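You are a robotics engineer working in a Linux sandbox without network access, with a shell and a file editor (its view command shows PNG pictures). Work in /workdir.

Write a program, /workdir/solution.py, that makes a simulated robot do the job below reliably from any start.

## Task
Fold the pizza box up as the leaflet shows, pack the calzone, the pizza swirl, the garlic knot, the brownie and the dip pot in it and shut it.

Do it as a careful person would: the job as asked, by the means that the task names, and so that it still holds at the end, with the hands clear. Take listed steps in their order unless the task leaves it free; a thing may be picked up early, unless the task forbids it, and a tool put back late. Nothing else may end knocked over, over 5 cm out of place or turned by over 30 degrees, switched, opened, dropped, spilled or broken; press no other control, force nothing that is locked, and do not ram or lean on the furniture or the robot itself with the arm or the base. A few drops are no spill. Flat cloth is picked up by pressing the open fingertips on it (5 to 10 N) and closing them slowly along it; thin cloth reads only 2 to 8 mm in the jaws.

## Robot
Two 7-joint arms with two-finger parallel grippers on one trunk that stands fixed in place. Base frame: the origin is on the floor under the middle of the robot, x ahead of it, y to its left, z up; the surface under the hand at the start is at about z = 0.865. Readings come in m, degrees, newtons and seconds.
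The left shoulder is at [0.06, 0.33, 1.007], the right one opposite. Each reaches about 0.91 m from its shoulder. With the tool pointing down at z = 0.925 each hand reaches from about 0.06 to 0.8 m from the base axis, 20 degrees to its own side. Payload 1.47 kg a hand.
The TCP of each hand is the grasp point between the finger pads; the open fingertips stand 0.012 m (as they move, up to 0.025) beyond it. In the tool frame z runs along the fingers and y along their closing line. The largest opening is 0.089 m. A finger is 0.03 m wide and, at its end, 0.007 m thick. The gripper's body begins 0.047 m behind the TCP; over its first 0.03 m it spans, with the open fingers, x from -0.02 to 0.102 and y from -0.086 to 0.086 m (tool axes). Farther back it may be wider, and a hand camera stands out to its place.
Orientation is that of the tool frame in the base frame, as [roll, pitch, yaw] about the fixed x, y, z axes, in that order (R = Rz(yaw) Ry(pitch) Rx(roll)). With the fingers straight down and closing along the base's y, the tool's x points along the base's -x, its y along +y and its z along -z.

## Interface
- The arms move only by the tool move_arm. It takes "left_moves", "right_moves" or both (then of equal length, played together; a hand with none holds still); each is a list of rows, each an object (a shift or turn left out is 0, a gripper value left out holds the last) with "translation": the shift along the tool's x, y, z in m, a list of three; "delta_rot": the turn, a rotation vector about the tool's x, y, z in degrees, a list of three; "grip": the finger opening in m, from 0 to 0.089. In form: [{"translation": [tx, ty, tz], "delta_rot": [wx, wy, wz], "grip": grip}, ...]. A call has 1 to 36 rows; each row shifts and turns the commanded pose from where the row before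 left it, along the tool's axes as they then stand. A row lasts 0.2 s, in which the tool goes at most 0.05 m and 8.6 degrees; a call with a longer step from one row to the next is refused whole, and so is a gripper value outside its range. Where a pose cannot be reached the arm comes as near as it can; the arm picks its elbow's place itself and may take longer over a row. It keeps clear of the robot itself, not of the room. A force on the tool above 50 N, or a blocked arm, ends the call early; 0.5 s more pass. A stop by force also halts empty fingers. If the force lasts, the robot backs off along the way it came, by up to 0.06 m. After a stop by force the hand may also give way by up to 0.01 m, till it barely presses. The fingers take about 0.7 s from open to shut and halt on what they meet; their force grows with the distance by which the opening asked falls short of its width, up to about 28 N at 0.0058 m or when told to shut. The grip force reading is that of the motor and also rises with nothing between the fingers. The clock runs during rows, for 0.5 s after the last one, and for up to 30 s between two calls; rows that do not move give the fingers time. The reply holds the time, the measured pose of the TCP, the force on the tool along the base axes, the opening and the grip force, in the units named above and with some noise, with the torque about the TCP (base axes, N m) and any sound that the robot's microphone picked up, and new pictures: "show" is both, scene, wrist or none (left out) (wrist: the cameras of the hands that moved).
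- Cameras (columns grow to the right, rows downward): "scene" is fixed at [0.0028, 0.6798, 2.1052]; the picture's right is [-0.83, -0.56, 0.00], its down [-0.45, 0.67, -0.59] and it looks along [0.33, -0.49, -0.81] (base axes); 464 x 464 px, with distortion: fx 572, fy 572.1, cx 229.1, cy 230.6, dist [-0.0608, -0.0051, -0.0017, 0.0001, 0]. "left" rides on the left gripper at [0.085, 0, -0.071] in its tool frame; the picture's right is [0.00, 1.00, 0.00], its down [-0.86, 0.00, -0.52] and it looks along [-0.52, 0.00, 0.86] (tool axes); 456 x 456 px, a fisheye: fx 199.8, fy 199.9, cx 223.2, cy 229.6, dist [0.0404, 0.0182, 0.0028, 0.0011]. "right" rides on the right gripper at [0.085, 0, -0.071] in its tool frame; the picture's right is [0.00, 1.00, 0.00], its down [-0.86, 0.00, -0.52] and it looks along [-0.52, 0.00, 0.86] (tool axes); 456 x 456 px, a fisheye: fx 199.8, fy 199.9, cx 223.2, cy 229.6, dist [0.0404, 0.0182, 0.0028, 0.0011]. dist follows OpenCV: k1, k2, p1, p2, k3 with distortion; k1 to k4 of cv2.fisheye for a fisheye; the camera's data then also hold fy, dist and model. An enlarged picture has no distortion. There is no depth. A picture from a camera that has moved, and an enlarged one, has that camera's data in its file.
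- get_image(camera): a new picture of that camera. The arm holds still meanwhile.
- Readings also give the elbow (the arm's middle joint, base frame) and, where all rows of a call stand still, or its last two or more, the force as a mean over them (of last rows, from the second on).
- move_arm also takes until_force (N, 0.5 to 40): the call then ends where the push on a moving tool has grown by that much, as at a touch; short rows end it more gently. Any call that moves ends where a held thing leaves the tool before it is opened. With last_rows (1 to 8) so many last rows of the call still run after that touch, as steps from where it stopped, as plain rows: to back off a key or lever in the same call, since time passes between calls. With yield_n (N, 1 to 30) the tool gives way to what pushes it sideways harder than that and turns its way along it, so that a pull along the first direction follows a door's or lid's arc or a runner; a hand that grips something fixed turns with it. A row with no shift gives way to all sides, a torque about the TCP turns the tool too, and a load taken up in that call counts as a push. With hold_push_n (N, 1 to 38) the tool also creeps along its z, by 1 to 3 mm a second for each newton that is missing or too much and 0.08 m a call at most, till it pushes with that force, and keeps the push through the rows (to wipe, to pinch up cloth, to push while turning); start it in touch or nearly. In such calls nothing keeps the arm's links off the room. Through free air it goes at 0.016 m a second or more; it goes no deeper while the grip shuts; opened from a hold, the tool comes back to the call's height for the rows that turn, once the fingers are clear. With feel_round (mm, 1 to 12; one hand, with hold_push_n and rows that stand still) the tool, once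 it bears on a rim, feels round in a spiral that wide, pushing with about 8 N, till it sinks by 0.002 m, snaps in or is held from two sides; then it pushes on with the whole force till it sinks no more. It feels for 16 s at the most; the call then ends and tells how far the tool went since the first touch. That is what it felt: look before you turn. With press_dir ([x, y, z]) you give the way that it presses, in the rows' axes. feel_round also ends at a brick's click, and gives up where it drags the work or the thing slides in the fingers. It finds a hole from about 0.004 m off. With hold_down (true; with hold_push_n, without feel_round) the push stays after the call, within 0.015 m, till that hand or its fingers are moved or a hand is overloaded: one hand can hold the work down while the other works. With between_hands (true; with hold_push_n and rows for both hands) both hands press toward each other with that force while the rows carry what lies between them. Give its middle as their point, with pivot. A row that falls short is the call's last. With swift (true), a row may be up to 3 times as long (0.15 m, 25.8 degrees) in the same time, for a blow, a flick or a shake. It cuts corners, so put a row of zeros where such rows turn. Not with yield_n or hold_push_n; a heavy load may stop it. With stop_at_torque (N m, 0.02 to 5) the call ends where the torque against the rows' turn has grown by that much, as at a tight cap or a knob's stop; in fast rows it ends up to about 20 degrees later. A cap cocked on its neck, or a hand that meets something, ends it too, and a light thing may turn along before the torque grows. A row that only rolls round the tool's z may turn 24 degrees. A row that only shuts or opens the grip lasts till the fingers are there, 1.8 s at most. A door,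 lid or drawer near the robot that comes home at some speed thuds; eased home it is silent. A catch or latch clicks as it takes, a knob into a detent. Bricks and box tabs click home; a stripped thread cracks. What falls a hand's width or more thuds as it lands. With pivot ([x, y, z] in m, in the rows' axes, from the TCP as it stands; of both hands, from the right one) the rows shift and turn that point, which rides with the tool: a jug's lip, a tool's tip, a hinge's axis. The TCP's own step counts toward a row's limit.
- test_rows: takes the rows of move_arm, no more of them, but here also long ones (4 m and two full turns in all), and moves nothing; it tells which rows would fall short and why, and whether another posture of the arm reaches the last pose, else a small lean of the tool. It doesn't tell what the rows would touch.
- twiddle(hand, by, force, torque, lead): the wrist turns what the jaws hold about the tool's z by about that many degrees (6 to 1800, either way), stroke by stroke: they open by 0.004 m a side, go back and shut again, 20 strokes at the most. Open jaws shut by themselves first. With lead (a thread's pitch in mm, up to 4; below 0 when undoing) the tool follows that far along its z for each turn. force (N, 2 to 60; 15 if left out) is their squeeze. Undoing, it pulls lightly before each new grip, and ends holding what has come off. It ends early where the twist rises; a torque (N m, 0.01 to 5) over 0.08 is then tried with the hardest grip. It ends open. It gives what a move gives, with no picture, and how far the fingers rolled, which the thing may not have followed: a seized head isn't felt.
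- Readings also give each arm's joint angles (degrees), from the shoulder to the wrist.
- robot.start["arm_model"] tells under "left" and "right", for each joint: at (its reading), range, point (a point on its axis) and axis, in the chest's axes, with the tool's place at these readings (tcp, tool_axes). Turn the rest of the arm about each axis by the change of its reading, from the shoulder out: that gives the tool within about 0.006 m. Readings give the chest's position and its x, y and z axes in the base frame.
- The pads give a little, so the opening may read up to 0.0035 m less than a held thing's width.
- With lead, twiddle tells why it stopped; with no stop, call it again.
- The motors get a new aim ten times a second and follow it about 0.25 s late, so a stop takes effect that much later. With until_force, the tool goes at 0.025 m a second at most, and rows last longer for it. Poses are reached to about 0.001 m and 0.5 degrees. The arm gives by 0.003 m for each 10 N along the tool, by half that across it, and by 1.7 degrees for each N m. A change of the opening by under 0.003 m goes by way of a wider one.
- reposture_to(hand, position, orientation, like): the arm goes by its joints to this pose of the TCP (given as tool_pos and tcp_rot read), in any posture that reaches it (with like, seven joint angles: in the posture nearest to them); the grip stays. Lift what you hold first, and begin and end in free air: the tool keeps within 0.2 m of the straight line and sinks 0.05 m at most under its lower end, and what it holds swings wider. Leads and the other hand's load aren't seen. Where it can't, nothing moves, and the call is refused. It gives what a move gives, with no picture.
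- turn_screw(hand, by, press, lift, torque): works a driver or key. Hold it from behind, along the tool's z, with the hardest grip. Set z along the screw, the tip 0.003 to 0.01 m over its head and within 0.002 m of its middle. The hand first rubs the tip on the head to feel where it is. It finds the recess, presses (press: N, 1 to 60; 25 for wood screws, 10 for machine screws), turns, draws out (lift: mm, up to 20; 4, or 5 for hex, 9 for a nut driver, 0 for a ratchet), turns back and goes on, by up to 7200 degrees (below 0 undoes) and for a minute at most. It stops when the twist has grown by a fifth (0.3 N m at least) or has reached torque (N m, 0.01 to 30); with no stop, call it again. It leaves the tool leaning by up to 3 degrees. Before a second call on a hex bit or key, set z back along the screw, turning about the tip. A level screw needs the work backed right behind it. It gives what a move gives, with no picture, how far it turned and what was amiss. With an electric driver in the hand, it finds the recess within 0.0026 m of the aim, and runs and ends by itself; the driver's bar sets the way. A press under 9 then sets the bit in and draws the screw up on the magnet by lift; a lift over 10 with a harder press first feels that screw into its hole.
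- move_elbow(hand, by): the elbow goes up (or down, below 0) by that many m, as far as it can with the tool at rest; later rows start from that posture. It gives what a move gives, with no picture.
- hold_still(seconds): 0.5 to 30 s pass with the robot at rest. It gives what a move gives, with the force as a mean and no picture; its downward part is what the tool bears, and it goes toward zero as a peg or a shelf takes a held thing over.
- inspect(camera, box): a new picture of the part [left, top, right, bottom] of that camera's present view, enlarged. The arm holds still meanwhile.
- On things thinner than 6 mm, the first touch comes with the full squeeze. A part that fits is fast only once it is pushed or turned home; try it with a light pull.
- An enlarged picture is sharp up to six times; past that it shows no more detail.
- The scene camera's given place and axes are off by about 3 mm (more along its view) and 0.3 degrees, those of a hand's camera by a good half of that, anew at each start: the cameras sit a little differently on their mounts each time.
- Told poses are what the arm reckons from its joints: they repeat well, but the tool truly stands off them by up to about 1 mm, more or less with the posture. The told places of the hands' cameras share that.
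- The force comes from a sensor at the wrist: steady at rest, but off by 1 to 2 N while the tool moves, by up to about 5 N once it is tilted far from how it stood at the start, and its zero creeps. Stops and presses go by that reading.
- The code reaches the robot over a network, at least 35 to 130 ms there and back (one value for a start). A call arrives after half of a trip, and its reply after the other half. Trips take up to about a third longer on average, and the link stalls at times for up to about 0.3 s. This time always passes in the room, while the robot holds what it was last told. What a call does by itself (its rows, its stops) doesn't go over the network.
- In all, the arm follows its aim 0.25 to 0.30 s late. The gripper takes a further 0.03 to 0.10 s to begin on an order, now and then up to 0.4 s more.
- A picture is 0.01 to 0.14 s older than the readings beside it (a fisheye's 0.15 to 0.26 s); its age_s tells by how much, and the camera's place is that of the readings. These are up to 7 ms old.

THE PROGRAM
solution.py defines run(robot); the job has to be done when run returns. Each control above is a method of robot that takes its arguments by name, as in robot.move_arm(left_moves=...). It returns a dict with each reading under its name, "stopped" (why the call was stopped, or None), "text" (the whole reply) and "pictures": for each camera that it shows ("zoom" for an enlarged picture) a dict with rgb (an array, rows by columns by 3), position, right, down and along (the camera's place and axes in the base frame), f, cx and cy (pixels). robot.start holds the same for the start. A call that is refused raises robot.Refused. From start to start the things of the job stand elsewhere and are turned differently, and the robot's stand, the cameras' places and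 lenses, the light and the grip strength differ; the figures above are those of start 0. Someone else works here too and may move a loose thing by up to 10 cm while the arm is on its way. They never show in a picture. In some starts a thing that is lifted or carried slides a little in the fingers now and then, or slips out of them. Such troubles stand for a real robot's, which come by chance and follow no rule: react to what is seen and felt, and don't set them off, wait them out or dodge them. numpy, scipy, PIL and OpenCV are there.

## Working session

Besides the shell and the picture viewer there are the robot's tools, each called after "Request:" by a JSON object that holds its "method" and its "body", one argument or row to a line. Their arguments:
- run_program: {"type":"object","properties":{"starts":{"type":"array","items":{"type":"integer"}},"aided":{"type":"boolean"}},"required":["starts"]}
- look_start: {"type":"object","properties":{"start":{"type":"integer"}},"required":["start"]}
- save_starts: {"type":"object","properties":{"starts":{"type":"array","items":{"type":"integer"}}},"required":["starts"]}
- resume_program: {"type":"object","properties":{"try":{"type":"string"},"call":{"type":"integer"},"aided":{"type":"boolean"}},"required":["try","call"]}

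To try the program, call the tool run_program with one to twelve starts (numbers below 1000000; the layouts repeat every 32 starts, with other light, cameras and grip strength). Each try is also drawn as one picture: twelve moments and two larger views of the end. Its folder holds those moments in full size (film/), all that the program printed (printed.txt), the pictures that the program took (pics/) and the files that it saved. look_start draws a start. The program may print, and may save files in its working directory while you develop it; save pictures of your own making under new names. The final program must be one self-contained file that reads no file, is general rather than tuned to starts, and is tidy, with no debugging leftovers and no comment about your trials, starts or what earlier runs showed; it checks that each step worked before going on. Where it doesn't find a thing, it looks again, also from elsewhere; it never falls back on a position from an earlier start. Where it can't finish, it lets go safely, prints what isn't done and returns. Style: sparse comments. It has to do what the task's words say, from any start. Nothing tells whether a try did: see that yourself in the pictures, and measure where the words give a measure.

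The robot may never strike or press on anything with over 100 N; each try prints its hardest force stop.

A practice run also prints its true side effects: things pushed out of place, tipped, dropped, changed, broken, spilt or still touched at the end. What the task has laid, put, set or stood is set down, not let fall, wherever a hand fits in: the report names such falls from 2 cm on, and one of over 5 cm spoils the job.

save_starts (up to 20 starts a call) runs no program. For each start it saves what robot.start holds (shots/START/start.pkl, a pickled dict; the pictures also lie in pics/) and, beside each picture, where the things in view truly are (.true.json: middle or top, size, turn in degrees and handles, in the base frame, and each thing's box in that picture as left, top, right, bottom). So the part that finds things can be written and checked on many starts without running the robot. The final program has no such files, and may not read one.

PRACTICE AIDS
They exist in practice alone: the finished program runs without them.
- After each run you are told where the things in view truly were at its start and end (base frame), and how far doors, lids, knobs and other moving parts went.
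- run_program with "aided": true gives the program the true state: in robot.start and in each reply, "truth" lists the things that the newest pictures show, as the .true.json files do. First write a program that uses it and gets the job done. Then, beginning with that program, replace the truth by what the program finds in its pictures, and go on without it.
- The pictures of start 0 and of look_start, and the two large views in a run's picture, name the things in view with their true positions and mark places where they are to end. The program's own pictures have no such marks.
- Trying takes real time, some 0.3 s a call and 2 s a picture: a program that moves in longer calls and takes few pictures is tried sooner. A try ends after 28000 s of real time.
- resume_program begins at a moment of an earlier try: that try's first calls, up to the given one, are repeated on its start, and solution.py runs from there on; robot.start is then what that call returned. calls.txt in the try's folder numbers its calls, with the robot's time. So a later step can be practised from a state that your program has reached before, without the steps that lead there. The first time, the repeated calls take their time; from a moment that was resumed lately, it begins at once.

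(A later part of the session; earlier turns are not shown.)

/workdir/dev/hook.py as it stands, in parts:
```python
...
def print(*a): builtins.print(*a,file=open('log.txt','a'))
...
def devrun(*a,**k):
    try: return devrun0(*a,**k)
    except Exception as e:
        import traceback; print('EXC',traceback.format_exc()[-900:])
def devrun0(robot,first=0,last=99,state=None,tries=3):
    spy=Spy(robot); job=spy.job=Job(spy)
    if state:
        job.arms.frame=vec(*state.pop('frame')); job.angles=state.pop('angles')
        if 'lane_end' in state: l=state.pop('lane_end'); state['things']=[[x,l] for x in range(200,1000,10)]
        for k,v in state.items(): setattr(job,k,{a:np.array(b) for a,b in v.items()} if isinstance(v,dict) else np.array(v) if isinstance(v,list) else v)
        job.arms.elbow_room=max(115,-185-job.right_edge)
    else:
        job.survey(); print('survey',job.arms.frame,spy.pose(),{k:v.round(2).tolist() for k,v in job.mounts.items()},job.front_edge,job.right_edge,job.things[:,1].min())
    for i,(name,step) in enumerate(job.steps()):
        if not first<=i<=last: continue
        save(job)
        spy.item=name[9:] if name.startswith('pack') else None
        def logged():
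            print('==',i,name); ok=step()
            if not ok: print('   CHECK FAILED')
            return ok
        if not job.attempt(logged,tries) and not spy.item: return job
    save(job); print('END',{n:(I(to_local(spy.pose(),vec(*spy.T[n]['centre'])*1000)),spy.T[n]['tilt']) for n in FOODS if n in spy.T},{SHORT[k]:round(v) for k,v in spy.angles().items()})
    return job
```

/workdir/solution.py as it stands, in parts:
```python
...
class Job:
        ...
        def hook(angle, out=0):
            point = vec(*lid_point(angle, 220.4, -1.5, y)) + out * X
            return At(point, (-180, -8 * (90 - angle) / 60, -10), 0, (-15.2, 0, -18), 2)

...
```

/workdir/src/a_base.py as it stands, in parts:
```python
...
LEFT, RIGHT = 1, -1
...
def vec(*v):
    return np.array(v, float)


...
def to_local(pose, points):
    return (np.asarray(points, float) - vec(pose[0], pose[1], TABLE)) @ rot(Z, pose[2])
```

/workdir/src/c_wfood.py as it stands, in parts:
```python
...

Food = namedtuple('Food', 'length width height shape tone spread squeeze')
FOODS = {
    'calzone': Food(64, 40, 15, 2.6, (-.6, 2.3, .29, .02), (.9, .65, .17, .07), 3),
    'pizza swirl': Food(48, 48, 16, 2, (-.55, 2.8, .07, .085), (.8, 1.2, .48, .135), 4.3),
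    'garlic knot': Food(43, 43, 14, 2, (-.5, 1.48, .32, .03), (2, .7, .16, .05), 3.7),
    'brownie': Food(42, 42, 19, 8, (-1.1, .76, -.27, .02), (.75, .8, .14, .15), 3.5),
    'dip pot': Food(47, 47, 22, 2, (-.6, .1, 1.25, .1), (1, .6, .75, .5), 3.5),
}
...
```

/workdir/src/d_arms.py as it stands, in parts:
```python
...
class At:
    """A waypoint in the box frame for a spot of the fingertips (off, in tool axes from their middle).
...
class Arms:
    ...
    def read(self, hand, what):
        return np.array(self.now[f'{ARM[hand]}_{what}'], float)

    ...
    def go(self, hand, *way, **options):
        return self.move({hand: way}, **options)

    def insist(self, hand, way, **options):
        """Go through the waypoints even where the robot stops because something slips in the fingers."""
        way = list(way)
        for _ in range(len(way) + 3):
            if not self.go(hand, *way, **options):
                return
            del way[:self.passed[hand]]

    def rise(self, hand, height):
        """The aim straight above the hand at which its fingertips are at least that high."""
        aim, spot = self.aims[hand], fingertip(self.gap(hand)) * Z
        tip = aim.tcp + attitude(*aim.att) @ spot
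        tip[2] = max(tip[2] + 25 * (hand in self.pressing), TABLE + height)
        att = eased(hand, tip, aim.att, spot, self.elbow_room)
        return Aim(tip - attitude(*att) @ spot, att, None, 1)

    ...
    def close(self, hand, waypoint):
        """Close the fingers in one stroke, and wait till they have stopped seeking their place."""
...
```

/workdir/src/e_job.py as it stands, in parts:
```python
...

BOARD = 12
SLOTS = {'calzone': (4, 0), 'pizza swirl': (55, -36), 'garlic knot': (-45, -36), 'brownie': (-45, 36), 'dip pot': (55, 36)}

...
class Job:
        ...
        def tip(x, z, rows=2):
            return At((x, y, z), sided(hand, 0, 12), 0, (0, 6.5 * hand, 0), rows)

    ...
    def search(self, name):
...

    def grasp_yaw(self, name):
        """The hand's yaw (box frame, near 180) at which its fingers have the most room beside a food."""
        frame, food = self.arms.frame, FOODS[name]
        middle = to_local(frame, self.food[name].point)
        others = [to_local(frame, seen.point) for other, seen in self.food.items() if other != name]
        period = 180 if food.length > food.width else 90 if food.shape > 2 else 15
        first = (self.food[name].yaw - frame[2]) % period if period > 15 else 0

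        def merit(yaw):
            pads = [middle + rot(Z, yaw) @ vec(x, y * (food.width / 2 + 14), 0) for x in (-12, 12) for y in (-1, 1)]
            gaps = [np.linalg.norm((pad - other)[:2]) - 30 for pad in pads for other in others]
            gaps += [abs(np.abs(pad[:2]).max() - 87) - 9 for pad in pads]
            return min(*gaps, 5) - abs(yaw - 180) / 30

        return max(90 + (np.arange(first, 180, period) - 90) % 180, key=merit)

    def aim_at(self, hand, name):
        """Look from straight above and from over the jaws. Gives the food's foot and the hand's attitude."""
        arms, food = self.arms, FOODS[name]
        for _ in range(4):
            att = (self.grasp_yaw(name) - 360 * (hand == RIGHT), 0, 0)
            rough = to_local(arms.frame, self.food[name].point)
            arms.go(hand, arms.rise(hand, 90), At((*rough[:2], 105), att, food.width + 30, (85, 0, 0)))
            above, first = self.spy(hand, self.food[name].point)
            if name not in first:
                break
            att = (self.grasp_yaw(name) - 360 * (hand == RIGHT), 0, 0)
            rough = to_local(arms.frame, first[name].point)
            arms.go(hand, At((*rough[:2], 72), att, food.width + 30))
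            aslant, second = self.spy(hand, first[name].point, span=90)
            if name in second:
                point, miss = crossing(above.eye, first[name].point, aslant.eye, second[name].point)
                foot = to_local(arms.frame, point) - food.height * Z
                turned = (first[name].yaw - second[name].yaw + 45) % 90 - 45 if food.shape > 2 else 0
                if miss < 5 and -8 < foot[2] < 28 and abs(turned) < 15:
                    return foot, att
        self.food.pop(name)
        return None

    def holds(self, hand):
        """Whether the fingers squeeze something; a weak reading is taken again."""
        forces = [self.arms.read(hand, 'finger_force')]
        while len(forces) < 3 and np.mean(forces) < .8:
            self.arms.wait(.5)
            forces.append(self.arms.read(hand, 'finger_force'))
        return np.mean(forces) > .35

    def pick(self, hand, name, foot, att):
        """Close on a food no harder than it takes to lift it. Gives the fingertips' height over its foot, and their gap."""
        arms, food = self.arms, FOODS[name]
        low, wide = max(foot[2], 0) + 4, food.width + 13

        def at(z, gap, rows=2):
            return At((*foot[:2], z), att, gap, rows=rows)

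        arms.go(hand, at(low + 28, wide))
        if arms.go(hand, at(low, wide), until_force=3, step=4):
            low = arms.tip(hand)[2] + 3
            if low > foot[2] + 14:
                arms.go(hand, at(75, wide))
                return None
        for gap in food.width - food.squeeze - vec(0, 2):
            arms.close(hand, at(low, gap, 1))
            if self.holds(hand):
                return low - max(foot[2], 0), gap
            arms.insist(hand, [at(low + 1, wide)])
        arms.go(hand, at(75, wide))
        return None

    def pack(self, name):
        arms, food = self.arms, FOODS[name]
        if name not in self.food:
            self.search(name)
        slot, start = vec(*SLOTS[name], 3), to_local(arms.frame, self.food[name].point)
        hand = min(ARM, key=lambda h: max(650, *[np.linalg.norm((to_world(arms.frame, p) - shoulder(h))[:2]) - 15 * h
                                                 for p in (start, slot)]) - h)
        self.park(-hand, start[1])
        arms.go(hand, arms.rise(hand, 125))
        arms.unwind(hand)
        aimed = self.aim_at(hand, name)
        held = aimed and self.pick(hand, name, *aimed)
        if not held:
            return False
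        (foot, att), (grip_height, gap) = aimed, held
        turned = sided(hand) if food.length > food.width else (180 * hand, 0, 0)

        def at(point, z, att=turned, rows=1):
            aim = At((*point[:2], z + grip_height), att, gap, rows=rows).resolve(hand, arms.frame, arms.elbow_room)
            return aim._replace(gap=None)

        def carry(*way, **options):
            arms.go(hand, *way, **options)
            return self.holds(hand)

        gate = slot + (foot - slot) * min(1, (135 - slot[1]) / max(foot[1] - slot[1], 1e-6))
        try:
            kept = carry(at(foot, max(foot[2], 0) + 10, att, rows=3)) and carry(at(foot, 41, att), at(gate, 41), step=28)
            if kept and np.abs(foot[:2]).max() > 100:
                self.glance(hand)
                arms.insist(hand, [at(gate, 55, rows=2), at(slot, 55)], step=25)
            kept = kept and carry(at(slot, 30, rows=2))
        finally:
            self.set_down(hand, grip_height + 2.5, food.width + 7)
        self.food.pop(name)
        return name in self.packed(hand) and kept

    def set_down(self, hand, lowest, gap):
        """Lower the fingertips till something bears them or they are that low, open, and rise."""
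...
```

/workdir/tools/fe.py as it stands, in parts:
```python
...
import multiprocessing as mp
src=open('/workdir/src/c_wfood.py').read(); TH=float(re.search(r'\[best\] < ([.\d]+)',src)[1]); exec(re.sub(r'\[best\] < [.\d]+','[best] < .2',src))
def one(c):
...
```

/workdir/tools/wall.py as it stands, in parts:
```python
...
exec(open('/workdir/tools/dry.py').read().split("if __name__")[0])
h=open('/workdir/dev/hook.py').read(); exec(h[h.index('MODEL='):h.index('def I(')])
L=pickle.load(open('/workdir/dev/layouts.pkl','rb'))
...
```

```bash
cd /workdir && python3 - <<'P'
import re,glob,collections,numpy as np
D=collections.defaultdict(list)
for f in sorted(glob.glob('runs/0[56]*/log.txt')):
    cur=None;last=None
    for l in open(f):
        if l.startswith('=='): cur=l.split(' ',2)[2].strip()
        m=re.search(r' (cal|piz|gar|bro|dip)\((-?\d+),(-?\d+),(-?\d+)\)(t\d+)?',l)
        if m and l.startswith('#'): last=m
        if l.startswith('AIM (') and cur.startswith('pack') and last:
            v=[float(x) for x in re.findall(r'-?\d+\.?\d*',l.split(']')[0])]
            D[cur].append((f[5:-8],v[2],int(last[4]),v[0]-int(last[2]),v[1]-int(last[3]),last[5]))
for k,v in D.items():
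    z=np.array([x[1] for x in v if x[2]>17]); print(k,len(z),np.percentile(z,[0,5,50,95,100]).round(1),'xy',np.abs([x[3:5] for x in v]).max(0))
    print('   low',[x for x in v if x[2]<=17 or x[5]])
P
grep -l "t1[0-9][0-9]\|t[4-9][0-9]" runs/0[456]*/log.txt | head -30; ./st 060_start53 13 26 160; ./st 060_start62 12 45 160
```

```text
runs/042_start0/log.txt
runs/042_start12/log.txt
runs/042_start18/log.txt
runs/042_start20/log.txt
runs/042_start23/log.txt
runs/042_start30/log.txt
runs/042_start31/log.txt
runs/042_start5/log.txt
runs/043_start12/log.txt
runs/043_start20/log.txt
runs/043_start30/log.txt
runs/043_start5/log.txt
runs/044_start12/log.txt
runs/045_start0/log.txt
runs/045_start12/log.txt
runs/045_start20/log.txt
runs/045_start23/log.txt
runs/045_start28/log.txt
runs/045_start30/log.txt
runs/045_start5/log.txt
runs/045_start7/log.txt
runs/046_start12/log.txt
runs/047_start12/log.txt
runs/048_start23/log.txt
runs/049_start0/log.txt
runs/049_start22/log.txt
runs/049_start23/log.txt
runs/049_start27/log.txt
runs/049_start31/log.txt
runs/049_start33/log.txt
== 13 pack the pizza swirl
#159 t425 L(-61,612,220)a(181,0,0)F(0,0,0)g60f0.1 box(0,-1,0) piz(73,295,21)
#160 t426 R(-10,-236,200)a(-179,0,0)F(0,0,0)g60f0.0 box(0,-1,0) piz(73,295,21)
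#161 t427 L(-60,612,220)a(181,0,0)F(0,0,0)g60f0.1 R(-9,-236,200)a(-179,0,0)F(0,0,0)g60f0.0 box(0,-1,0) piz(73,295,21) REPOSTURE (-13,-18,0,116,0,83,-14)(-12,-18
#162 t431 R(-12,300,105)a(-179,0,0)F(0,0,0)g78f0.2 box(0,-1,0) piz(73,295,21)
SPY 163 dip1.03(-1,-1) gar0.91(1,2) piz0.85(0,2) bro0.78(1,-2)
#164 t433 R(73,297,72)a(-179,0,0)F(-1,0,0)g78f0.1 box(0,-1,0) piz(48,312,21)
SPY 165 piz0.83(25,-12) gar0.69(2,3) dip0.58(0,2)
AIM (array([ 73.5, 297.1,  12.5]), (np.int64(-180), 0, 0))
#166 t435 R(73,297,44)a(-179,0,0)F(0,0,0)g61f0.1 box(0,-1,0) piz(48,312,21)
#167 t437 R(73,298,29)a(-179,0,0)F(0,0,0)g61f0.0 box(0,-1,0) piz(47,311,21) !! touch 
#168 t438 R(73,297,76)a(-179,0,0)F(0,0,0)g61f0.0 box(0,-1,0) piz(47,311,21)
   CHECK FAILED
== 13 pack the pizza swirl
#169 t439 R(73,296,125)a(-179,0,0)F(0,0,0)g61f0.2 box(0,-1,0) piz(47,311,21)
#170 t440 L(-60,611,220)a(181,0,0)F(0,0,0)g60f0.1 R(73,297,125)a(-179,0,0)F(0,0,0)g61f0.0 box(0,-1,0) piz(47,311,21) REPOSTURE (45,34,0,62,0,85,44)(46,34,-1,62,
#171 t442 R(-11,299,105)a(-179,0,0)F(0,0,0)g78f0.0 box(0,-1,0) piz(47,311,21)
SPY 172 dip1.01(-1,-1) gar0.91(0,1) piz0.82(1,0) bro0.72(6,-5)
#173 t443 R(48,311,72)a(-179,0,0)F(0,0,0)g78f0.0 box(0,-1,0) piz(47,311,21)
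SPY 174 dip1.00(1,-1) gar0.88(2,1) piz0.82(4,0)
AIM (array([ 47.4, 312.1,   5.4]), (np.int64(-180), 0, 0))
#175 t445 R(47,312,38)a(-179,0,0)F(0,0,1)g61f0.0 box(0,-1,0) piz(47,311,21)
#176 t447 R(47,313,13)a(-179,0,0)F(-1,0,1)g62f0.2 box(0,-1,0) piz(47,311,21) !! touch 
#177 t448 R(48,312,16)a(-179,0,0)F(0,0,0)g44f1.5 box(0,-1,0) piz(48,311,22)
#178 t449 L(-61,611,220)a(181,0,0)F(0,0,0)g60f0.1 R(48,312,16)a(-179,0,0)F(0,0,0)g44f0.3 box(0,-1,0) piz(48,311,22)
#179 t450 L(-61,611,220)a(181,0,0)F(0,0,0)g60f0.0 R(48,312,16)a(-179,0,0)F(0,0,0)g44f1.2 box(0,-1,0) piz(48,311,21)
== 12 pack the calzone
#137 t386 R(-10,-235,200)a(-180,0,0)F(0,0,0)g60f0.1 box(-1,0,0) cal(52,399,23)
#138 t389 L(-56,291,185)a(180,0,0)F(-1,0,0)g80f0.0 box(-1,0,0) cal(52,399,23)
SPY 139 dip0.83(0,1) cal0.74(1,1) gar0.74(1,1) piz0.73(1,2) bro0.71(2,-2)
#140 t391 L(-56,290,185)a(180,0,0)F(-1,0,0)g80f0.0 box(-1,0,0) cal(52,399,23)
#141 t392 L(-29,421,105)a(165,0,0)F(0,0,-1)g70f0.0 box(-1,0,0) cal(52,399,23)
SPY 142 dip1.02(-1,2) cal0.96(1,4) bro0.95(4,4) gar0.91(0,3) piz0.83(-1,8)
#143 t394 L(54,402,72)a(165,0,0)F(0,0,0)g70f0.1 box(-1,0,0) cal(52,399,23)
SPY 144 dip0.99(2,3) cal0.89(6,2)
AIM (array([ 52.5, 402.7,   2.6]), (np.float64(165.02083333333334), 0, 0))
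#145 t395 L(52,402,34)a(165,0,0)F(-1,0,0)g53f0.1 box(-1,0,0) cal(52,399,23)
#146 t397 L(53,402,12)a(165,0,0)F(-1,0,0)g53f0.4 box(-1,0,0) cal(52,399,23) !! touch 
#147 t399 L(52,403,16)a(165,0,0)F(0,0,0)g38f2.0 box(-1,0,0) cal(53,402,23)t1
#148 t400 L(52,403,16)a(165,0,0)F(-1,0,0)g38f2.0 R(-10,-235,200)a(-180,0,0)F(0,0,0)g60f0.1 box(-1,0,0) cal(53,402,23)t1
#149 t401 L(52,403,16)a(165,0,0)F(0,0,0)g38f2.1 R(-10,-235,200)a(-180,0,0)F(-1,0,0)g60f0.0 box(-1,0,0) cal(53,402,23)t1
#150 t402 L(52,403,25)a(165,0,0)F(-1,0,-1)g38f1.6 box(-1,0,0) cal(53,402,32)t1
#151 t404 L(37,278,54)a(213,0,0)F(-1,-1,0)g37f0.0 box(-1,0,0) cal(44,370,23) !! stopped in row 10 (left hand): the held thing left the tool
#152 t406 L(38,280,54)a(213,0,0)F(-1,0,0)g37f0.1 R(-10,-235,200)a(-180,0,0)F(-1,0,0)g60f0.0 box(-1,0,0) cal(44,370,23)
#153 t407 L(38,280,54)a(213,0,0)F(-1,0,0)g37f0.1 R(-10,-235,200)a(-180,0,0)F(-1,0,0)g60f0.1 box(-1,0,0) cal(44,370,23)
#154 t409 L(37,279,30)a(213,0,0)F(0,0,0)g37f0.1 box(-1,0,0) cal(44,370,23) !! touch 
#155 t411 L(37,279,77)a(213,0,0)F(-1,0,0)g47f0.0 box(-1,0,0) cal(44,370,23)
#156 t413 L(-71,-1,125)a(180,0,0)F(0,0,0)g80f0.1 box(-1,0,0) cal(44,370,23)
GLANCE 6 [-1.5  0.4  0.1] 0.65
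SPY 158
   CHECK FAILED
== 12 pack the calzone
#159 t416 L(-57,289,185)a(180,0,0)F(-1,0,0)g80f0.0 box(-1,0,0) cal(44,370,23)
SPY 160 dip1.04(-1,1) gar0.92(0,2) piz0.90(0,2) bro0.84(3,-1) cal0.75(-1,2)
#161 t418 L(-57,290,185)a(180,0,0)F(0,0,0)g80f0.1 box(-1,0,0) cal(44,370,23)
#162 t419 L(-41,385,105)a(171,0,0)F(0,0,0)g70f0.1 box(-1,0,0) cal(44,370,23)
SPY 163 dip1.00(-2,3) gar0.94(0,4) cal0.92(-1,5) bro0.92(2,3) piz0.90(-1,5)
#164 t421 L(43,374,71)a(171,0,0)F(0,0,-1)g70f0.0 box(-1,0,0) cal(44,370,23)
SPY 165 dip1.02(1,2) cal0.86(5,3) bro0.64(7,10)
AIM (array([ 42.5, 375. ,   1.8]), (np.float64(171.02083333333334), 0, 0))
#166 t423 L(42,375,34)a(171,0,0)F(0,1,0)g53f0.1 box(-1,0,0) cal(44,370,23)
#167 t425 L(43,374,12)a(171,0,0)F(0,1,1)g53f0.1 box(-1,0,0) cal(44,370,23) !! touch 
#168 t426 L(42,376,15)a(171,0,0)F(0,1,0)g38f2.1 box(-1,0,0) cal(45,375,23)
#169 t427 L(42,376,15)a(171,0,0)F(0,0,0)g38f1.9 R(-11,-235,200)a(-180,0,0)F(0,0,0)g60f0.0 box(-1,0,0) cal(45,375,23)
#170 t428 L(42,376,15)a(171,0,0)F(0,0,0)g38f1.7 R(-10,-235,200)a(-180,0,0)F(0,0,0)g60f0.1 box(-1,0,0) cal(45,375,23)
#171 t429 L(42,375,25)a(171,0,0)F(0,0,0)g38f1.8 box(-1,0,0) cal(45,374,33)
#172 t433 L(18,135,54)a(270,0,0)F(0,1,0)g38f1.7 box(-1,0,0) cal(18,137,62)
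GLANCE 6 [ 0.  -1.5 -0.5] 0.70
#174 t436 L(4,0,68)a(270,-3,4)F(0,0,-1)g38f1.5 box(-1,0,0) cal(3,3,75)t5
#175 t436 L(4,0,43)a(270,-3,3)F(0,0,0)g38f1.7 box(-1,0,0) cal(3,3,51)t4
#176 t438 L(4,0,16)a(270,-3,3)F(-1,0,0)g38f1.2 box(-1,0,0) cal(4,3,24)t4Traceback (most recent call last):
  File "<stdin>", line 9, in <module>
AttributeError: 'NoneType' object has no attribute 'startswith'
```

```bash
cd /workdir && cat > tools/feet.py <<'P'
import re,glob,collections,numpy as np,sys
D=collections.defaultdict(list)
for f in sorted(glob.glob(f'runs/{sys.argv[1]}*/log.txt')):
    cur='';last=None
    for l in open(f):
        if l.startswith('=='): cur=l.split(' ',2)[2].strip()
        m=re.search(r' (cal|piz|gar|bro|dip)\((-?\d+),(-?\d+),(-?\d+)\)(t\d+)?',l)
        if m and l.startswith('#'): last=m
        if l.startswith('AIM (') and cur.startswith('pack') and last:
            v=[float(x) for x in re.findall(r'-?\d+\.?\d*',l.split(']')[0])]
            D[cur].append((f[5:-8],v[2],int(last[4]),round(v[0]-int(last[2]),1),round(v[1]-int(last[3]),1),last[5]))
for k,v in D.items():
    z=np.array([x[1] for x in v if x[2]>17]); print(k,len(z),np.percentile(z,[0,5,25,50,75,95,100]).round(1),'xy',np.percentile(np.abs([x[3:5] for x in v]),[50,90,100],axis=0).T.round(1).tolist())
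    print('   low',[x for x in v if x[2]<=17 or x[5]])
P
python3 tools/feet.py '0[56][50]'; grep -h "^END" runs/060*/log.txt | cut -c1-220
```

```text
pack the calzone 22 [1.4 1.8 3.2 4.1 5.4 7.3 7.7] xy [[0.8, 1.8, 3.6], [3.8, 5.1, 6.6]]
   low []
pack the pizza swirl 21 [ 4.9  5.4  6.8  7.7  8.5 10.1 12.5] xy [[0.7, 1.7, 25.5], [0.4, 1.6, 14.9]]
   low [('060_start76', -3.1, 9, -1.1, 1.0, 't180'), ('060_start76', -6.5, 9, -1.7, -0.1, 't180')]
pack the garlic knot 21 [ 9.2  9.4 10.1 10.3 11.8 12.6 12.6] xy [[0.9, 1.6, 2.8], [0.7, 2.2, 2.6]]
   low []
pack the brownie 22 [ 5.5  9.4 10.  11.4 11.6 13.  13.7] xy [[1.2, 2.2, 2.5], [1.0, 2.0, 2.3]]
   low []
pack the dip pot 21 [ 6.4  7.5  9.3 10.  10.7 11.3 11.3] xy [[0.9, 1.6, 3.5], [0.6, 1.5, 2.4]]
   low []
END {'calzone': ('(6,0,14)', 0), 'pizza swirl': ('(56,-37,12)', 0), 'garlic knot': ('(-45,-37,14)', 0), 'brownie': ('(-45,37,13)', 0), 'dip pot': ('(54,36,14)', 0)} {'Ls': 90, 'Rs': 90, 'LF': 90, 'RF': 90, 'LB': 89, 'RB'
END {'calzone': ('(4,0,14)', 0), 'pizza swirl': ('(56,-35,12)', 0), 'garlic knot': ('(-45,-35,14)', 0), 'brownie': ('(-45,38,13)', 0), 'dip pot': ('(54,37,14)', 0)} {'Ls': 90, 'Rs': 91, 'LF': 90, 'RF': 90, 'LB': 89, 'RB'
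END {'calzone': ('(3,2,14)', 0), 'pizza swirl': ('(54,-36,12)', 0), 'garlic knot': ('(-48,-37,14)', 0), 'brownie': ('(-47,36,13)', 0), 'dip pot': ('(53,36,14)', 0)} {'Ls': 90, 'Rs': 90, 'LF': 90, 'RF': 90, 'LB': 89, 'RB'
END {'calzone': ('(3,-1,14)', 0), 'pizza swirl': ('(57,-35,12)', 0), 'garlic knot': ('(-48,-36,14)', 0), 'brownie': ('(-49,36,13)', 0), 'dip pot': ('(53,37,14)', 0)} {'Ls': 90, 'Rs': 90, 'LF': 90, 'RF': 90, 'LB': 89, 'RB
END {'calzone': ('(3,1,14)', 0), 'pizza swirl': ('(52,-35,12)', 0), 'garlic knot': ('(-43,-37,14)', 0), 'brownie': ('(-45,34,13)', 0), 'dip pot': ('(57,36,14)', 0)} {'Ls': 90, 'Rs': 90, 'LF': 90, 'RF': 90, 'LB': 89, 'RB'
END {'calzone': ('(6,0,14)', 0), 'pizza swirl': ('(55,-36,12)', 0), 'garlic knot': ('(-44,-35,14)', 0), 'brownie': ('(-45,36,13)', 0), 'dip pot': ('(55,37,14)', 0)} {'Ls': 91, 'Rs': 90, 'LF': 90, 'RF': 90, 'LB': 90, 'RB'
END {'calzone': ('(2,3,14)', 0), 'pizza swirl': ('(54,-35,12)', 0), 'garlic knot': ('(-45,-37,14)', 0), 'brownie': ('(-48,35,13)', 0), 'dip pot': ('(53,37,14)', 0)} {'Ls': 91, 'Rs': 92, 'LF': 90, 'RF': 90, 'LB': 90, 'RB'
END {'calzone': ('(4,3,14)', 0), 'pizza swirl': ('(56,-34,12)', 0), 'garlic knot': ('(-46,-36,14)', 0), 'brownie': ('(-47,36,13)', 0), 'dip pot': ('(55,38,14)', 0)} {'Ls': 90, 'Rs': 91, 'LF': 90, 'RF': 90, 'LB': 89, 'RB'
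END {'calzone': ('(3,0,14)', 0), 'pizza swirl': ('(55,-37,12)', 0), 'garlic knot': ('(-46,-38,14)', 0), 'brownie': ('(-49,35,13)', 0), 'dip pot': ('(55,36,14)', 0)} {'Ls': 90, 'Rs': 91, 'LF': 90, 'RF': 90, 'LB': 89, 'RB'
END {'calzone': ('(6,-1,14)', 0), 'pizza swirl': ('(56,-36,12)', 0), 'garlic knot': ('(-43,-37,14)', 0), 'brownie': ('(-45,35,13)', 0), 'dip pot': ('(54,36,14)', 0)} {'Ls': 90, 'Rs': 90, 'LF': 90, 'RF': 90, 'LB': 89, 'RB
END {'calzone': ('(3,-1,14)', 0), 'pizza swirl': ('(56,-37,12)', 0), 'garlic knot': ('(-44,-38,14)', 0), 'brownie': ('(-47,33,13)', 0), 'dip pot': ('(54,36,14)', 0)} {'Ls': 91, 'Rs': 90, 'LF': 90, 'RF': 90, 'LB': 90, 'RB
```

```bash
cd /workdir && ./st 060_start76 8 26 170; ./st 060_start76 0 14 170; grep -c "CHECK FAILED" runs/060*/log.txt; grep -h "!!" runs/060*/log.txt | grep -v "touch\|left the tool\|click" | cut -c1-260 | head -20
```

```text
== 8 crease the right wing
#91 t251 L(195,36,12)a(270,-7,28)F(-1,1,0)g0 R(202,-144,20)a(-270,-6,0)F(0,0,0)g0 box(0,0,0)
#92 t253 L(194,37,10)a(270,-7,29)F(2,-1,17)g0 box(0,0,0)
#93 t254 R(202,-145,6)a(-270,-6,0)F(-1,0,0)g0 box(0,0,0)
#94 t256 R(201,-144,0)a(-270,-6,0)F(0,0,0)g0 box(0,0,0) !! touch 
#95 t262 R(202,-124,27)a(-270,-6,1)F(-3,-14,6)g0 Rw43 box(-1,2,0)
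#96 t268 R(202,-66,11)a(-270,-6,0)F(-1,0,0)g0 Rw38 box(-1,2,0)
#97 t277 L(193,39,10)a(270,-8,30)F(0,4,29)g0 R(202,-66,11)a(-270,-6,0)F(0,0,0)g0 Rw38 box(-1,2,0)
#98 t283 R(202,-122,69)a(-270,-6,0)F(0,0,0)g0 Rw38 box(-1,2,0)
#99 t284 L(194,37,10)a(270,-6,28)F(-1,3,5)g0 Rw38 box(0,1,0)
#100 t287 L(109,114,161)a(270,-6,9)F(0,1,0)g0 R(111,-116,164)a(-270,0,-4)F(0,0,0)g0 Rw38 box(0,1,0)
LOOK 102 [ 436.2 -267.6    0. ] m0.68 err [0.2 0.4 0. ] Rw39/38
   CHECK FAILED
== 8 crease the right wing
#103 t291 L(195,35,15)a(270,-7,29)F(-1,1,0)g0 R(202,-145,20)a(-270,-6,0)F(-1,0,0)g0 Rw38 box(0,0,0)
#104 t292 L(194,36,11)a(270,-8,30)F(3,-1,16)g0 Rw38 box(0,0,0)
#105 t294 R(202,-145,6)a(-270,-6,0)F(0,0,0)g0 Rw38 box(0,0,0)
#106 t295 R(201,-144,0)a(-270,-6,0)F(-1,0,0)g0 Rw38 box(0,0,0) !! touch 
#107 t302 R(203,-112,23)a(-270,-6,0)F(-1,-3,-1)g0 Rw70 box(0,0,0)
#108 t307 R(203,-67,14)a(-270,-6,0)F(-1,-3,3)g0 Rw158 box(0,0,0)
#109 t316 L(193,37,10)a(270,-9,30)F(4,0,27)g0 R(203,-67,14)a(-270,-6,0)F(-1,-3,3)g0 Rw159 box(0,0,0)
#110 t322 R(202,-121,70)a(-270,-6,0)F(0,0,0)g0 box(0,0,0)
#111 t323 L(194,36,10)a(270,-7,29)F(-1,2,4)g0 box(0,-1,0)
#112 t326 L(111,115,162)a(270,-6,10)F(0,0,0)g0 R(110,-115,164)a(-270,0,-4)F(0,0,0)g0 box(0,-1,0)
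LOOK 114 [ 436.7 -268.4    0. ] m0.66 err [0.7 0.6 0. ] Rw98/95
== 9 crease the left wing
== 0 raise the right side
#8 t22 L(-10,36,12)a(284,-5,21)F(0,1,0)g0 R(-10,-157,20)a(-256,-6,-2)F(0,0,0)g0 box(1,1,1)
#9 t24 L(-10,37,9)a(284,-6,22)F(1,-1,17)g0 box(1,1,1)
#10 t25 R(-10,-156,6)a(-256,-6,-2)F(0,0,0)g0 box(1,1,1)
#11 t27 R(-11,-156,0)a(-256,-6,-2)F(0,0,0)g0 box(1,1,1) !! touch 
#12 t33 R(-11,-130,38)a(-256,-6,-1)F(-3,-10,5)g0 Rs51 box(0,2,0)
#13 t38 R(-6,-74,21)a(-256,-7,-2)F(0,-3,18)g0 Rs144 RF-20 RB-20 box(0,2,0) d149(54)
#14 t46 L(-11,38,9)a(284,-7,23)F(0,3,28)g0 R(-5,-72,18)a(-255,-7,-2)F(1,-2,14)g0 Rs151 RF-44 RB-44 box(0,2,0) d147(54)
#15 t52 R(-8,-126,69)a(-255,-6,-1)F(0,0,0)g0 RF-20 RB-20 box(0,2,0)
#16 t53 L(-10,37,9)a(285,-6,21)F(-1,3,4)g0 RF-20 RB-20 box(0,1,0)
#17 t56 L(20,115,162)a(284,-10,14)F(0,1,0)g0 R(19,-115,166)a(-256,1,-4)F(0,0,0)g0 RF-20 RB-20 box(0,1,0)
LOOK 19 [ 549.4 -321.1   14.1] m0.71 err [-0.6 -1.1  0.1] Rs88/88 RF-20/-20 RB-17/-20
== 1 make room on the left
#20 t61 L(-31,229,200)a(284,-2,10)F(0,0,0)g0 R(-1,-86,71)a(-166,-6,-2)F(0,0,0)g36 RF-20 RB-20 box(1,1,0)
runs/060_start40/log.txt:0
runs/060_start46/log.txt:0
runs/060_start49/log.txt:0
runs/060_start53/log.txt:1
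runs/060_start57/log.txt:0
runs/060_start58/log.txt:0
runs/060_start61/log.txt:0
runs/060_start62/log.txt:1
runs/060_start63/log.txt:0
runs/060_start64/log.txt:0
runs/060_start67/log.txt:0
runs/060_start76/log.txt:7
```

```bash
cd /workdir && cp -r src dev/src_060 && python3 - <<'P'
import re
p='src/c_wfood.py'; s=open(p).read()
s=s.replace("Food(64, 40, 15, 2.6,","Food(64, 40, 8, 2.6,").replace("Food(48, 48, 16, 2,","Food(48, 48, 12, 2,").replace("Food(43, 43, 14, 2,","Food(43, 43, 13, 2,").replace("Food(42, 42, 19, 8,","Food(42, 42, 18, 8,").replace("Food(47, 47, 22, 2,","Food(47, 47, 20, 2,")
s=s.replace("Food = namedtuple(","# height: where the outline shows; shape: its power as a superellipse; squeeze: how far the jaws go past its width.\nFood = namedtuple(")
open(p,'w').write(s)
p='src/e_job.py'; s=open(p).read()
s=s.replace('''    def grasp_yaw(self, name):
        """The hand's yaw (box frame, near 180) at which its fingers have the most room beside a food."""
        frame, food = self.arms.frame, FOODS[name]
''','''    def grasp(self, hand, name, off_board=False):
        """The attitude, its yaw near 180, at which the fingers have the most room beside a food."""
        frame, food = self.arms.frame, FOODS[name]
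        board = to_local(frame, np.pad(self.things, ((0, 0), (0, 1))))[:, :2] if off_board else []
''')
s=s.replace('''            gaps += [abs(np.abs(pad[:2]).max() - 87) - 9 for pad in pads]
''','''            gaps += [abs(np.abs(pad[:2]).max() - 87) - 9 for pad in pads]
            gaps += [np.linalg.norm(board - pad[:2], axis=1).min() - 7 for pad in pads if len(board)]
''')
s=s.replace('''        return max(90 + (np.arange(first, 180, period) - 90) % 180, key=merit)
''','''        return max(90 + (np.arange(first, 180, period) - 90) % 180, key=merit) - 360 * (hand == RIGHT), 0, 0
''')
s=s.replace('''            att = (self.grasp_yaw(name) - 360 * (hand == RIGHT), 0, 0)
            rough = to_local(arms.frame, self.food[name].point)
            arms.go(hand, arms.rise(hand, 90), At((*rough[:2], 105), att, food.width + 30, (85, 0, 0)))
''','''            rough = to_local(arms.frame, self.food[name].point)
            arms.go(hand, arms.rise(hand, 90), At((*rough[:2], 105), self.grasp(hand, name), food.width + 30, (85, 0, 0)))
''')
s=s.replace('''            att = (self.grasp_yaw(name) - 360 * (hand == RIGHT), 0, 0)
            rough = to_local(arms.frame, first[name].point)
            arms.go(hand, At((*rough[:2], 72), att, food.width + 30))
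''','''            rough = to_local(arms.frame, first[name].point)
            arms.go(hand, At((*rough[:2], 72), self.grasp(hand, name), food.width + 30))
''')
s=s.replace('''                if miss < 5 and -8 < foot[2] < 28 and abs(turned) < 15:
                    return foot, att
''','''                if miss < 5 and -8 < foot[2] < 30 and abs(turned) < 15:
                    self.food.update(first)
                    return np.r_[foot[:2], max(foot[2], 0)], self.grasp(hand, name, foot[2] < BOARD / 2)
''')
old=s[s.index("    def pick(self"):s.index("    def pack(self")]
new='''    def pick(self, hand, name, foot, att):
        """Close on a food no harder than it takes to lift it. Gives the fingertips' height over its foot, and their gap."""
        arms, food = self.arms, FOODS[name]
        wide = food.width + 13

        def at(z, gap, rows=2):
            return At((*foot[:2], foot[2] + z), att, gap, rows=rows)

        arms.go(hand, at(72 - foot[2], wide, 1), at(28, wide))
        if arms.go(hand, at(1, wide), until_force=3, step=4):
            if arms.tip(hand)[2] > foot[2] + 9:
                arms.go(hand, at(75, wide))
                return None
            foot[2] = arms.tip(hand)[2]
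        for gap in food.width - food.squeeze - vec(0, 2):
            arms.close(hand, at(3, gap, 1))
            if self.holds(hand):
                return gap
            arms.insist(hand, [at(4, wide)])
        arms.go(hand, at(75, wide))
        return None

'''
print(old)
open(p,'w').write(s)
P
cat tools/fe.py | head -40
```

```text
    def pick(self, hand, name, foot, att):
        """Close on a food no harder than it takes to lift it. Gives the fingertips' height over its foot, and their gap."""
        arms, food = self.arms, FOODS[name]
        low, wide = max(foot[2], 0) + 4, food.width + 13

        def at(z, gap, rows=2):
            return At((*foot[:2], z), att, gap, rows=rows)

        arms.go(hand, at(low + 28, wide))
        if arms.go(hand, at(low, wide), until_force=3, step=4):
            low = arms.tip(hand)[2] + 3
            if low > foot[2] + 14:
                arms.go(hand, at(75, wide))
                return None
        for gap in food.width - food.squeeze - vec(0, 2):
            arms.close(hand, at(low, gap, 1))
            if self.holds(hand):
                return low - max(foot[2], 0), gap
            arms.insist(hand, [at(low + 1, wide)])
        arms.go(hand, at(75, wide))
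        return None


"evaluate the food detector on all saved pictures"
exec(open('/workdir/tools/fd.py').read())
import multiprocessing as mp
src=open('/workdir/src/c_wfood.py').read(); TH=float(re.search(r'\[best\] < ([.\d]+)',src)[1]); exec(re.sub(r'\[best\] < [.\d]+','[best] < .2',src))
def one(c):
    cv2.setNumThreads(1); v=view_of(c); F=find_food(v,c['win'],c['support']); T=c['T']; o=[]
    for n,f in FOODS.items():
        vis=False
        if n in T:
            p=vec(*T[n]['centre'][:2],0)*1000+Z*(T[n]['foot_top_z'][0]*1000+f.height); w=c['win']; r=f.length/2+3
            ring=p+r*np.c_[cos(np.arange(0,360,30)),sin(np.arange(0,360,30)),np.zeros(12)]
            sup=p[2]-f.height-TABLE; q=at_height(v.eye,p,c['support']+f.height)
            vis=v.sees(ring).all() and w[0]+r<p[0]<w[1]-r and w[2]+r<p[1]<w[3]-r and np.linalg.norm((p-v.eye)[:2])<(140 if sup<8 else 260) and p[2]<TABLE+45
        if n in F:
            e=np.linalg.norm((F[n].point-q)[:2]) if n in T else 99
            per=180 if n=='calzone' else 90; dy=(F[n].yaw-T[n]['yaw']+per/2)%per-per/2 if n in T and f.shape>2 else 0
            o.append((c['tag'],n,vis,F[n].match,e,dy,np.linalg.norm((F[n].point-v.eye)[:2])))
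        elif vis: o.append((c['tag'],n,vis,0,0,0,0))
    return o
if __name__=='__main__':
    with mp.Pool(2) as p: R=sum(p.map(one,cases(*sys.argv[1:2])),[])
    for n in FOODS:
        V=[r for r in R if r[1]==n and r[2]]; good=[r for r in V if r[4]<9]; N=[r for r in good if r[6]<45]
        print(n,len(V),'score',np.percentile([r[3] for r in good],(0,5,50)),'err',np.percentile([r[4] for r in good],(50,95,100)),'near',np.percentile([r[4] for r in N],(50,95,100)),'yaw',np.percentile([abs(r[5]) for r in N],(50,100)))
        print('   low:',*[f'{r[0]}:{r[3]:.2f}' for r in sorted(good,key=lambda r:r[3])[:6] if r[3]<TH+.08])
        B=sorted([r for r in R if r[1]==n and r[4]>=9],key=lambda r:-r[3]); print('   false:',sum(r[3]>TH for r in B),*[f"{r[0]}:{r[3]:.2f}/{r[4]:.0f}{'V' if r[2] else ''}" for r in B[:7]])
```

```bash
cd /workdir && python3 - <<'P'
p='src/e_job.py'; s=open(p).read()
old=s[s.index("    def pick(self"):s.index("    def pack(self")]
new='''    def pick(self, hand, name, foot, att):
        """Close on a food no harder than it takes to lift it. Gives its foot as felt, and the fingers' gap."""
        arms, food = self.arms, FOODS[name]
        wide = food.width + 13

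        def at(z, gap, rows=2):
            return At(foot + z * Z, att, gap, rows=rows)

        arms.go(hand, at(72 - foot[2], wide, 1), at(30, wide))
        if arms.go(hand, at(1.5, wide), until_force=3, step=4):
            higher = arms.tip(hand)[2] - foot[2]
            if higher > 9:
                arms.go(hand, at(65, wide))
                return None
            foot = foot + higher * Z
        for gap in food.width - food.squeeze - vec(0, 2):
            arms.close(hand, at(GRIP_HEIGHT, gap, 1))
            if self.holds(hand):
                return foot, gap
            arms.insist(hand, [at(GRIP_HEIGHT + 1, wide)])
        arms.go(hand, at(65, wide))
        return None

'''
s=s.replace(old,new)
s=s.replace("BOARD = 12\n","BOARD, GRIP_HEIGHT = 12, 3\n")
s=s.replace("(foot, att), (grip_height, gap) = aimed, held","att, (foot, gap) = aimed[1], held")
s=s.replace("z + grip_height)","z + GRIP_HEIGHT)")
s=s.replace("carry(at(foot, max(foot[2], 0) + 10, att, rows=3))","carry(at(foot, foot[2] + 10, att, rows=3))")
s=s.replace("self.set_down(hand, grip_height + 2.5, food.width + 7)","self.set_down(hand, GRIP_HEIGHT + 2.5, food.width + 7)")
open(p,'w').write(s)
P
grep -n "grip_height\|grasp_yaw" src/*.py tools/*.py | head; sed -n '/def pack(self/,/def glance/p' src/e_job.py; grep -n "^19[0-9]\|^18[0-9]" runs/060_start76/calls.txt | cut -c1-100
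```

```text
    def pack(self, name):
        arms, food = self.arms, FOODS[name]
        if name not in self.food:
            self.search(name)
        slot, start = vec(*SLOTS[name], 3), to_local(arms.frame, self.food[name].point)
        hand = min(ARM, key=lambda h: max(650, *[np.linalg.norm((to_world(arms.frame, p) - shoulder(h))[:2]) - 15 * h
                                                 for p in (start, slot)]) - h)
        self.park(-hand, start[1])
        arms.go(hand, arms.rise(hand, 125))
        arms.unwind(hand)
        aimed = self.aim_at(hand, name)
        held = aimed and self.pick(hand, name, *aimed)
        if not held:
            return False
        att, (foot, gap) = aimed[1], held
        turned = sided(hand) if food.length > food.width else (180 * hand, 0, 0)

        def at(point, z, att=turned, rows=1):
            aim = At((*point[:2], z + GRIP_HEIGHT), att, gap, rows=rows).resolve(hand, arms.frame, arms.elbow_room)
            return aim._replace(gap=None)

        def carry(*way, **options):
            arms.go(hand, *way, **options)
            return self.holds(hand)

        gate = slot + (foot - slot) * min(1, (135 - slot[1]) / max(foot[1] - slot[1], 1e-6))
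        try:
            kept = carry(at(foot, foot[2] + 10, att, rows=3)) and carry(at(foot, 41, att), at(gate, 41), step=28)
            if kept and np.abs(foot[:2]).max() > 100:
                self.glance(hand)
                arms.insist(hand, [at(gate, 55, rows=2), at(slot, 55)], step=25)
            kept = kept and carry(at(slot, 30, rows=2))
        finally:
            self.set_down(hand, GRIP_HEIGHT + 2.5, food.width + 7)
        self.food.pop(name)
        return name in self.packed(hand) and kept

    def set_down(self, hand, lowest, gap):
        """Lower the fingertips till something bears them or they are that low, open, and rise."""
        arms = self.arms

        def at(z, gap=None, rows=1):
            aim = arms.aims[hand]
            return Aim(aim.tcp + (z - arms.tip(hand)[2]) * Z, aim.att, gap, rows)

        arms.go(hand, at(lowest), until_force=3, step=4)
        z = arms.tip(hand)[2]
        arms.insist(hand, [at(z + 1, gap, 4), at(max(z + 30, 75), gap, 4)])

    def glance(self, hand):
180:180 487.9 s move_arm
181:181 490.0 s move_arm
182:182 492.1 s move_arm
183:183 493.2 s hold_still
184:184 494.3 s hold_still
185:185 495.6 s move_arm
186:186 496.9 s move_arm
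187:187 497.9 s hold_still
188:188 499.1 s hold_still
189:189 499.9 s move_arm
190:190 502.5 s move_arm
191:191 504.5 s move_arm
192:192 504.6 s get_image
193:193 504.9 s get_image
194:194 507.3 s move_arm
195:195 509.1 s move_arm
196:196 509.2 s get_image
197:197 512.5 s move_arm
198:198 513.4 s move_arm
199:199 514.6 s reposture_to
```

```bash
cd /workdir && python3 - <<'P'
p='dev/hook.py'; s=open(p).read()
s=s.replace("        job.arms.elbow_room=max(115,-185-job.right_edge)\n","        job.arms.elbow_room=max(115,-185-job.right_edge); job.things=np.concatenate([job.things+(dx,dy) for dx in (0,5) for dy in range(0,100,4)])\n")
open(p,'w').write(s)
p='rs2'; s=open(p).read()
s=s.replace('''    t,first,last,S,ang,fr=min''','''    if robot.start['time_s']<1: return devrun(robot) and None
    t,first,last,S,ang,fr=min''')
open(p,'w').write(s)
P
ls -d runs/04[59]* runs/055* runs/060* | sed 's/.*start//' | awk '{c[$1%32]++} END{for(i=0;i<32;i++) printf "%d:%d ",i,c[i]}'; echo
./rs2 "060_start76|173|505|13|18|{}" && tail -8 solution.py | cut -c1-200
```

```text
0:3 1:1 2:1 3:3 4:1 5:1 6:1 7:1 8:3 9:1 10:1 11:1 12:2 13:1 14:2 15:1 16:1 17:2 18:1 19:1 20:1 21:1 22:1 23:2 24:1 25:1 26:1 27:1 28:1 29:1 30:2 31:2 
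def run(robot):
    C=[
(505,13,18,{'frame': [498.72, -248.81, -0.85], 'angles': {'right side': 88.0, 'right front ear': 87.5, 'right back ear': 88.5, 'left side': 92.0, 'left front ear': 95.5, 'left back ear': 89.0, 'front'
]
    if robot.start['time_s']<1: return devrun(robot) and None
    t,first,last,S,ang,fr=min(C,key=lambda c:abs(c[0]-robot.start['time_s'])); S['angles'].update(ang)
    if fr: S['frame']=fr
    devrun(robot,first,last,S)
```

Request:
{"method": "resume_program", "body": {
  "try": "060_start76",
  "call": 193,
  "aided": true
}}

```text
start 76: the program ran to its end; ended at 696 s after 114 calls; force stops 0; side effects: none; picture: runs/061_start76/film.png
truly, at the start (base frame, m): pizza box middle [0.551, -0.32, 0.866], turned -75.0 degrees; calzone middle [0.5, 0.07, 0.888], turned 19.0 degrees; pizza box inside top [0.552, -0.32, 0.868], turned -75.0 degrees; pizza swirl middle [0.58, -0.068, 0.886], turned -71.0 degrees; garlic knot middle [0.501, -0.088, 0.888], turned -71.0 degrees; brownie middle [0.48, -0.012, 0.887], turned -71.0 degrees; dip pot middle [0.56, 0.009, 0.888], turned -71.0 degrees; pizza box left front ear middle [0.409, -0.243, 0.866], turned to -0.0 degrees (shut 90.0, open 0.0); serving board middle [0.519, -0.002, 0.871], turned -75.0 degrees; pizza box inner wall middle [0.386, -0.363, 0.866], turned to -0.0 degrees (shut 90.0, open 0.0); pizza box wall top middle [0.412, -0.356, 0.866], turned to -0.0 degrees (shut 90.0, open 0.0); pizza box front wall middle [0.439, -0.349, 0.866], turned to -0.0 degrees (shut 90.0, open 0.0); pizza box left side middle [0.523, -0.213, 0.866], turned to 0.0 degrees (shut 90.0, open 0.0); pizza box right front ear middle [0.465, -0.457, 0.866], turned to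 -0.0 degrees (shut 90.0, open 0.0)
truly, at the end (base frame, m): pizza box left lid wing middle [0.504, -0.171, 0.894], turned to 93.6 degrees (shut 90.0, open 0.0); pizza box right lid wing middle [0.496, -0.332, 0.894], turned to 94.4 degrees (shut 90.0, open 0.0); pizza box left side middle [0.5, -0.165, 0.891], turned to 91.4 degrees (shut 90.0, open 0.0); pizza box right side middle [0.491, -0.338, 0.891], turned to 89.7 degrees (shut 90.0, open 0.0); pizza box lid middle [0.503, -0.251, 0.913], turned to 93.6 degrees (shut 90.0, open 0.0); pizza box wall top middle [0.407, -0.247, 0.915], turned to 81.3 degrees (shut 90.0, open 0.0); pizza box back wall middle [0.588, -0.256, 0.891], turned to 87.4 degrees (shut 90.0, open 0.0); pizza box lid flap middle [0.416, -0.247, 0.892], turned to 86.1 degrees (shut 90.0, open 0.0); pizza box inner wall middle [0.411, -0.247, 0.892], turned to 97.7 degrees (shut 90.0, open 0.0); serving board middle [0.519, -0.002, 0.871], turned -75.0 degrees; pizza box front wall middle [0.404, -0.247, 0.891], turned to 89.5 degrees (shut 90.0, open 0.0); slice of bread middle [0.745, 0.09, 0.893], turned -80.0 degrees; wooden board middle [0.835, 0.07, 0.876], turned -2.0 degrees
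truly, parts that move: pizza box left front ear turns from 90 (shut) to 0 (open) degrees: -0 at the start, -64.7 to 172 on the way, 89.6 at the end; pizza box inner wall turns from 90 (shut) to 0 (open) degrees: -0 at the start, -0 to 109.8 on the way, 97.7 at the end; pizza box wall top turns from 90 (shut) to 0 (open) degrees: -0 at the start, -0 to 92.1 on the way, 81.3 at the end; pizza box front wall turns from 90 (shut) to 0 (open) degrees: -0 at the start, -0.1 to 90.5 on the way, 89.5 at the end; pizza box left side turns from 90 (shut) to 0 (open) degrees: 0 at the start, 0 to 156.6 on the way, 91.4 at the end; pizza box right front ear turns from 90 (shut) to 0 (open) degrees: -0 at the start, -43.7 to 155.9 on the way, 89.6 at the end; pizza box right side turns from 90 (shut) to 0 (open) degrees: 0 at the start, 0 to 150.7 on the way, 89.7 at the end; pizza box right back ear turns from 90 (shut) to 0 (open) degrees: 0 at the start, -43.6 to 154.7 on the way, 89.4 at the end
```

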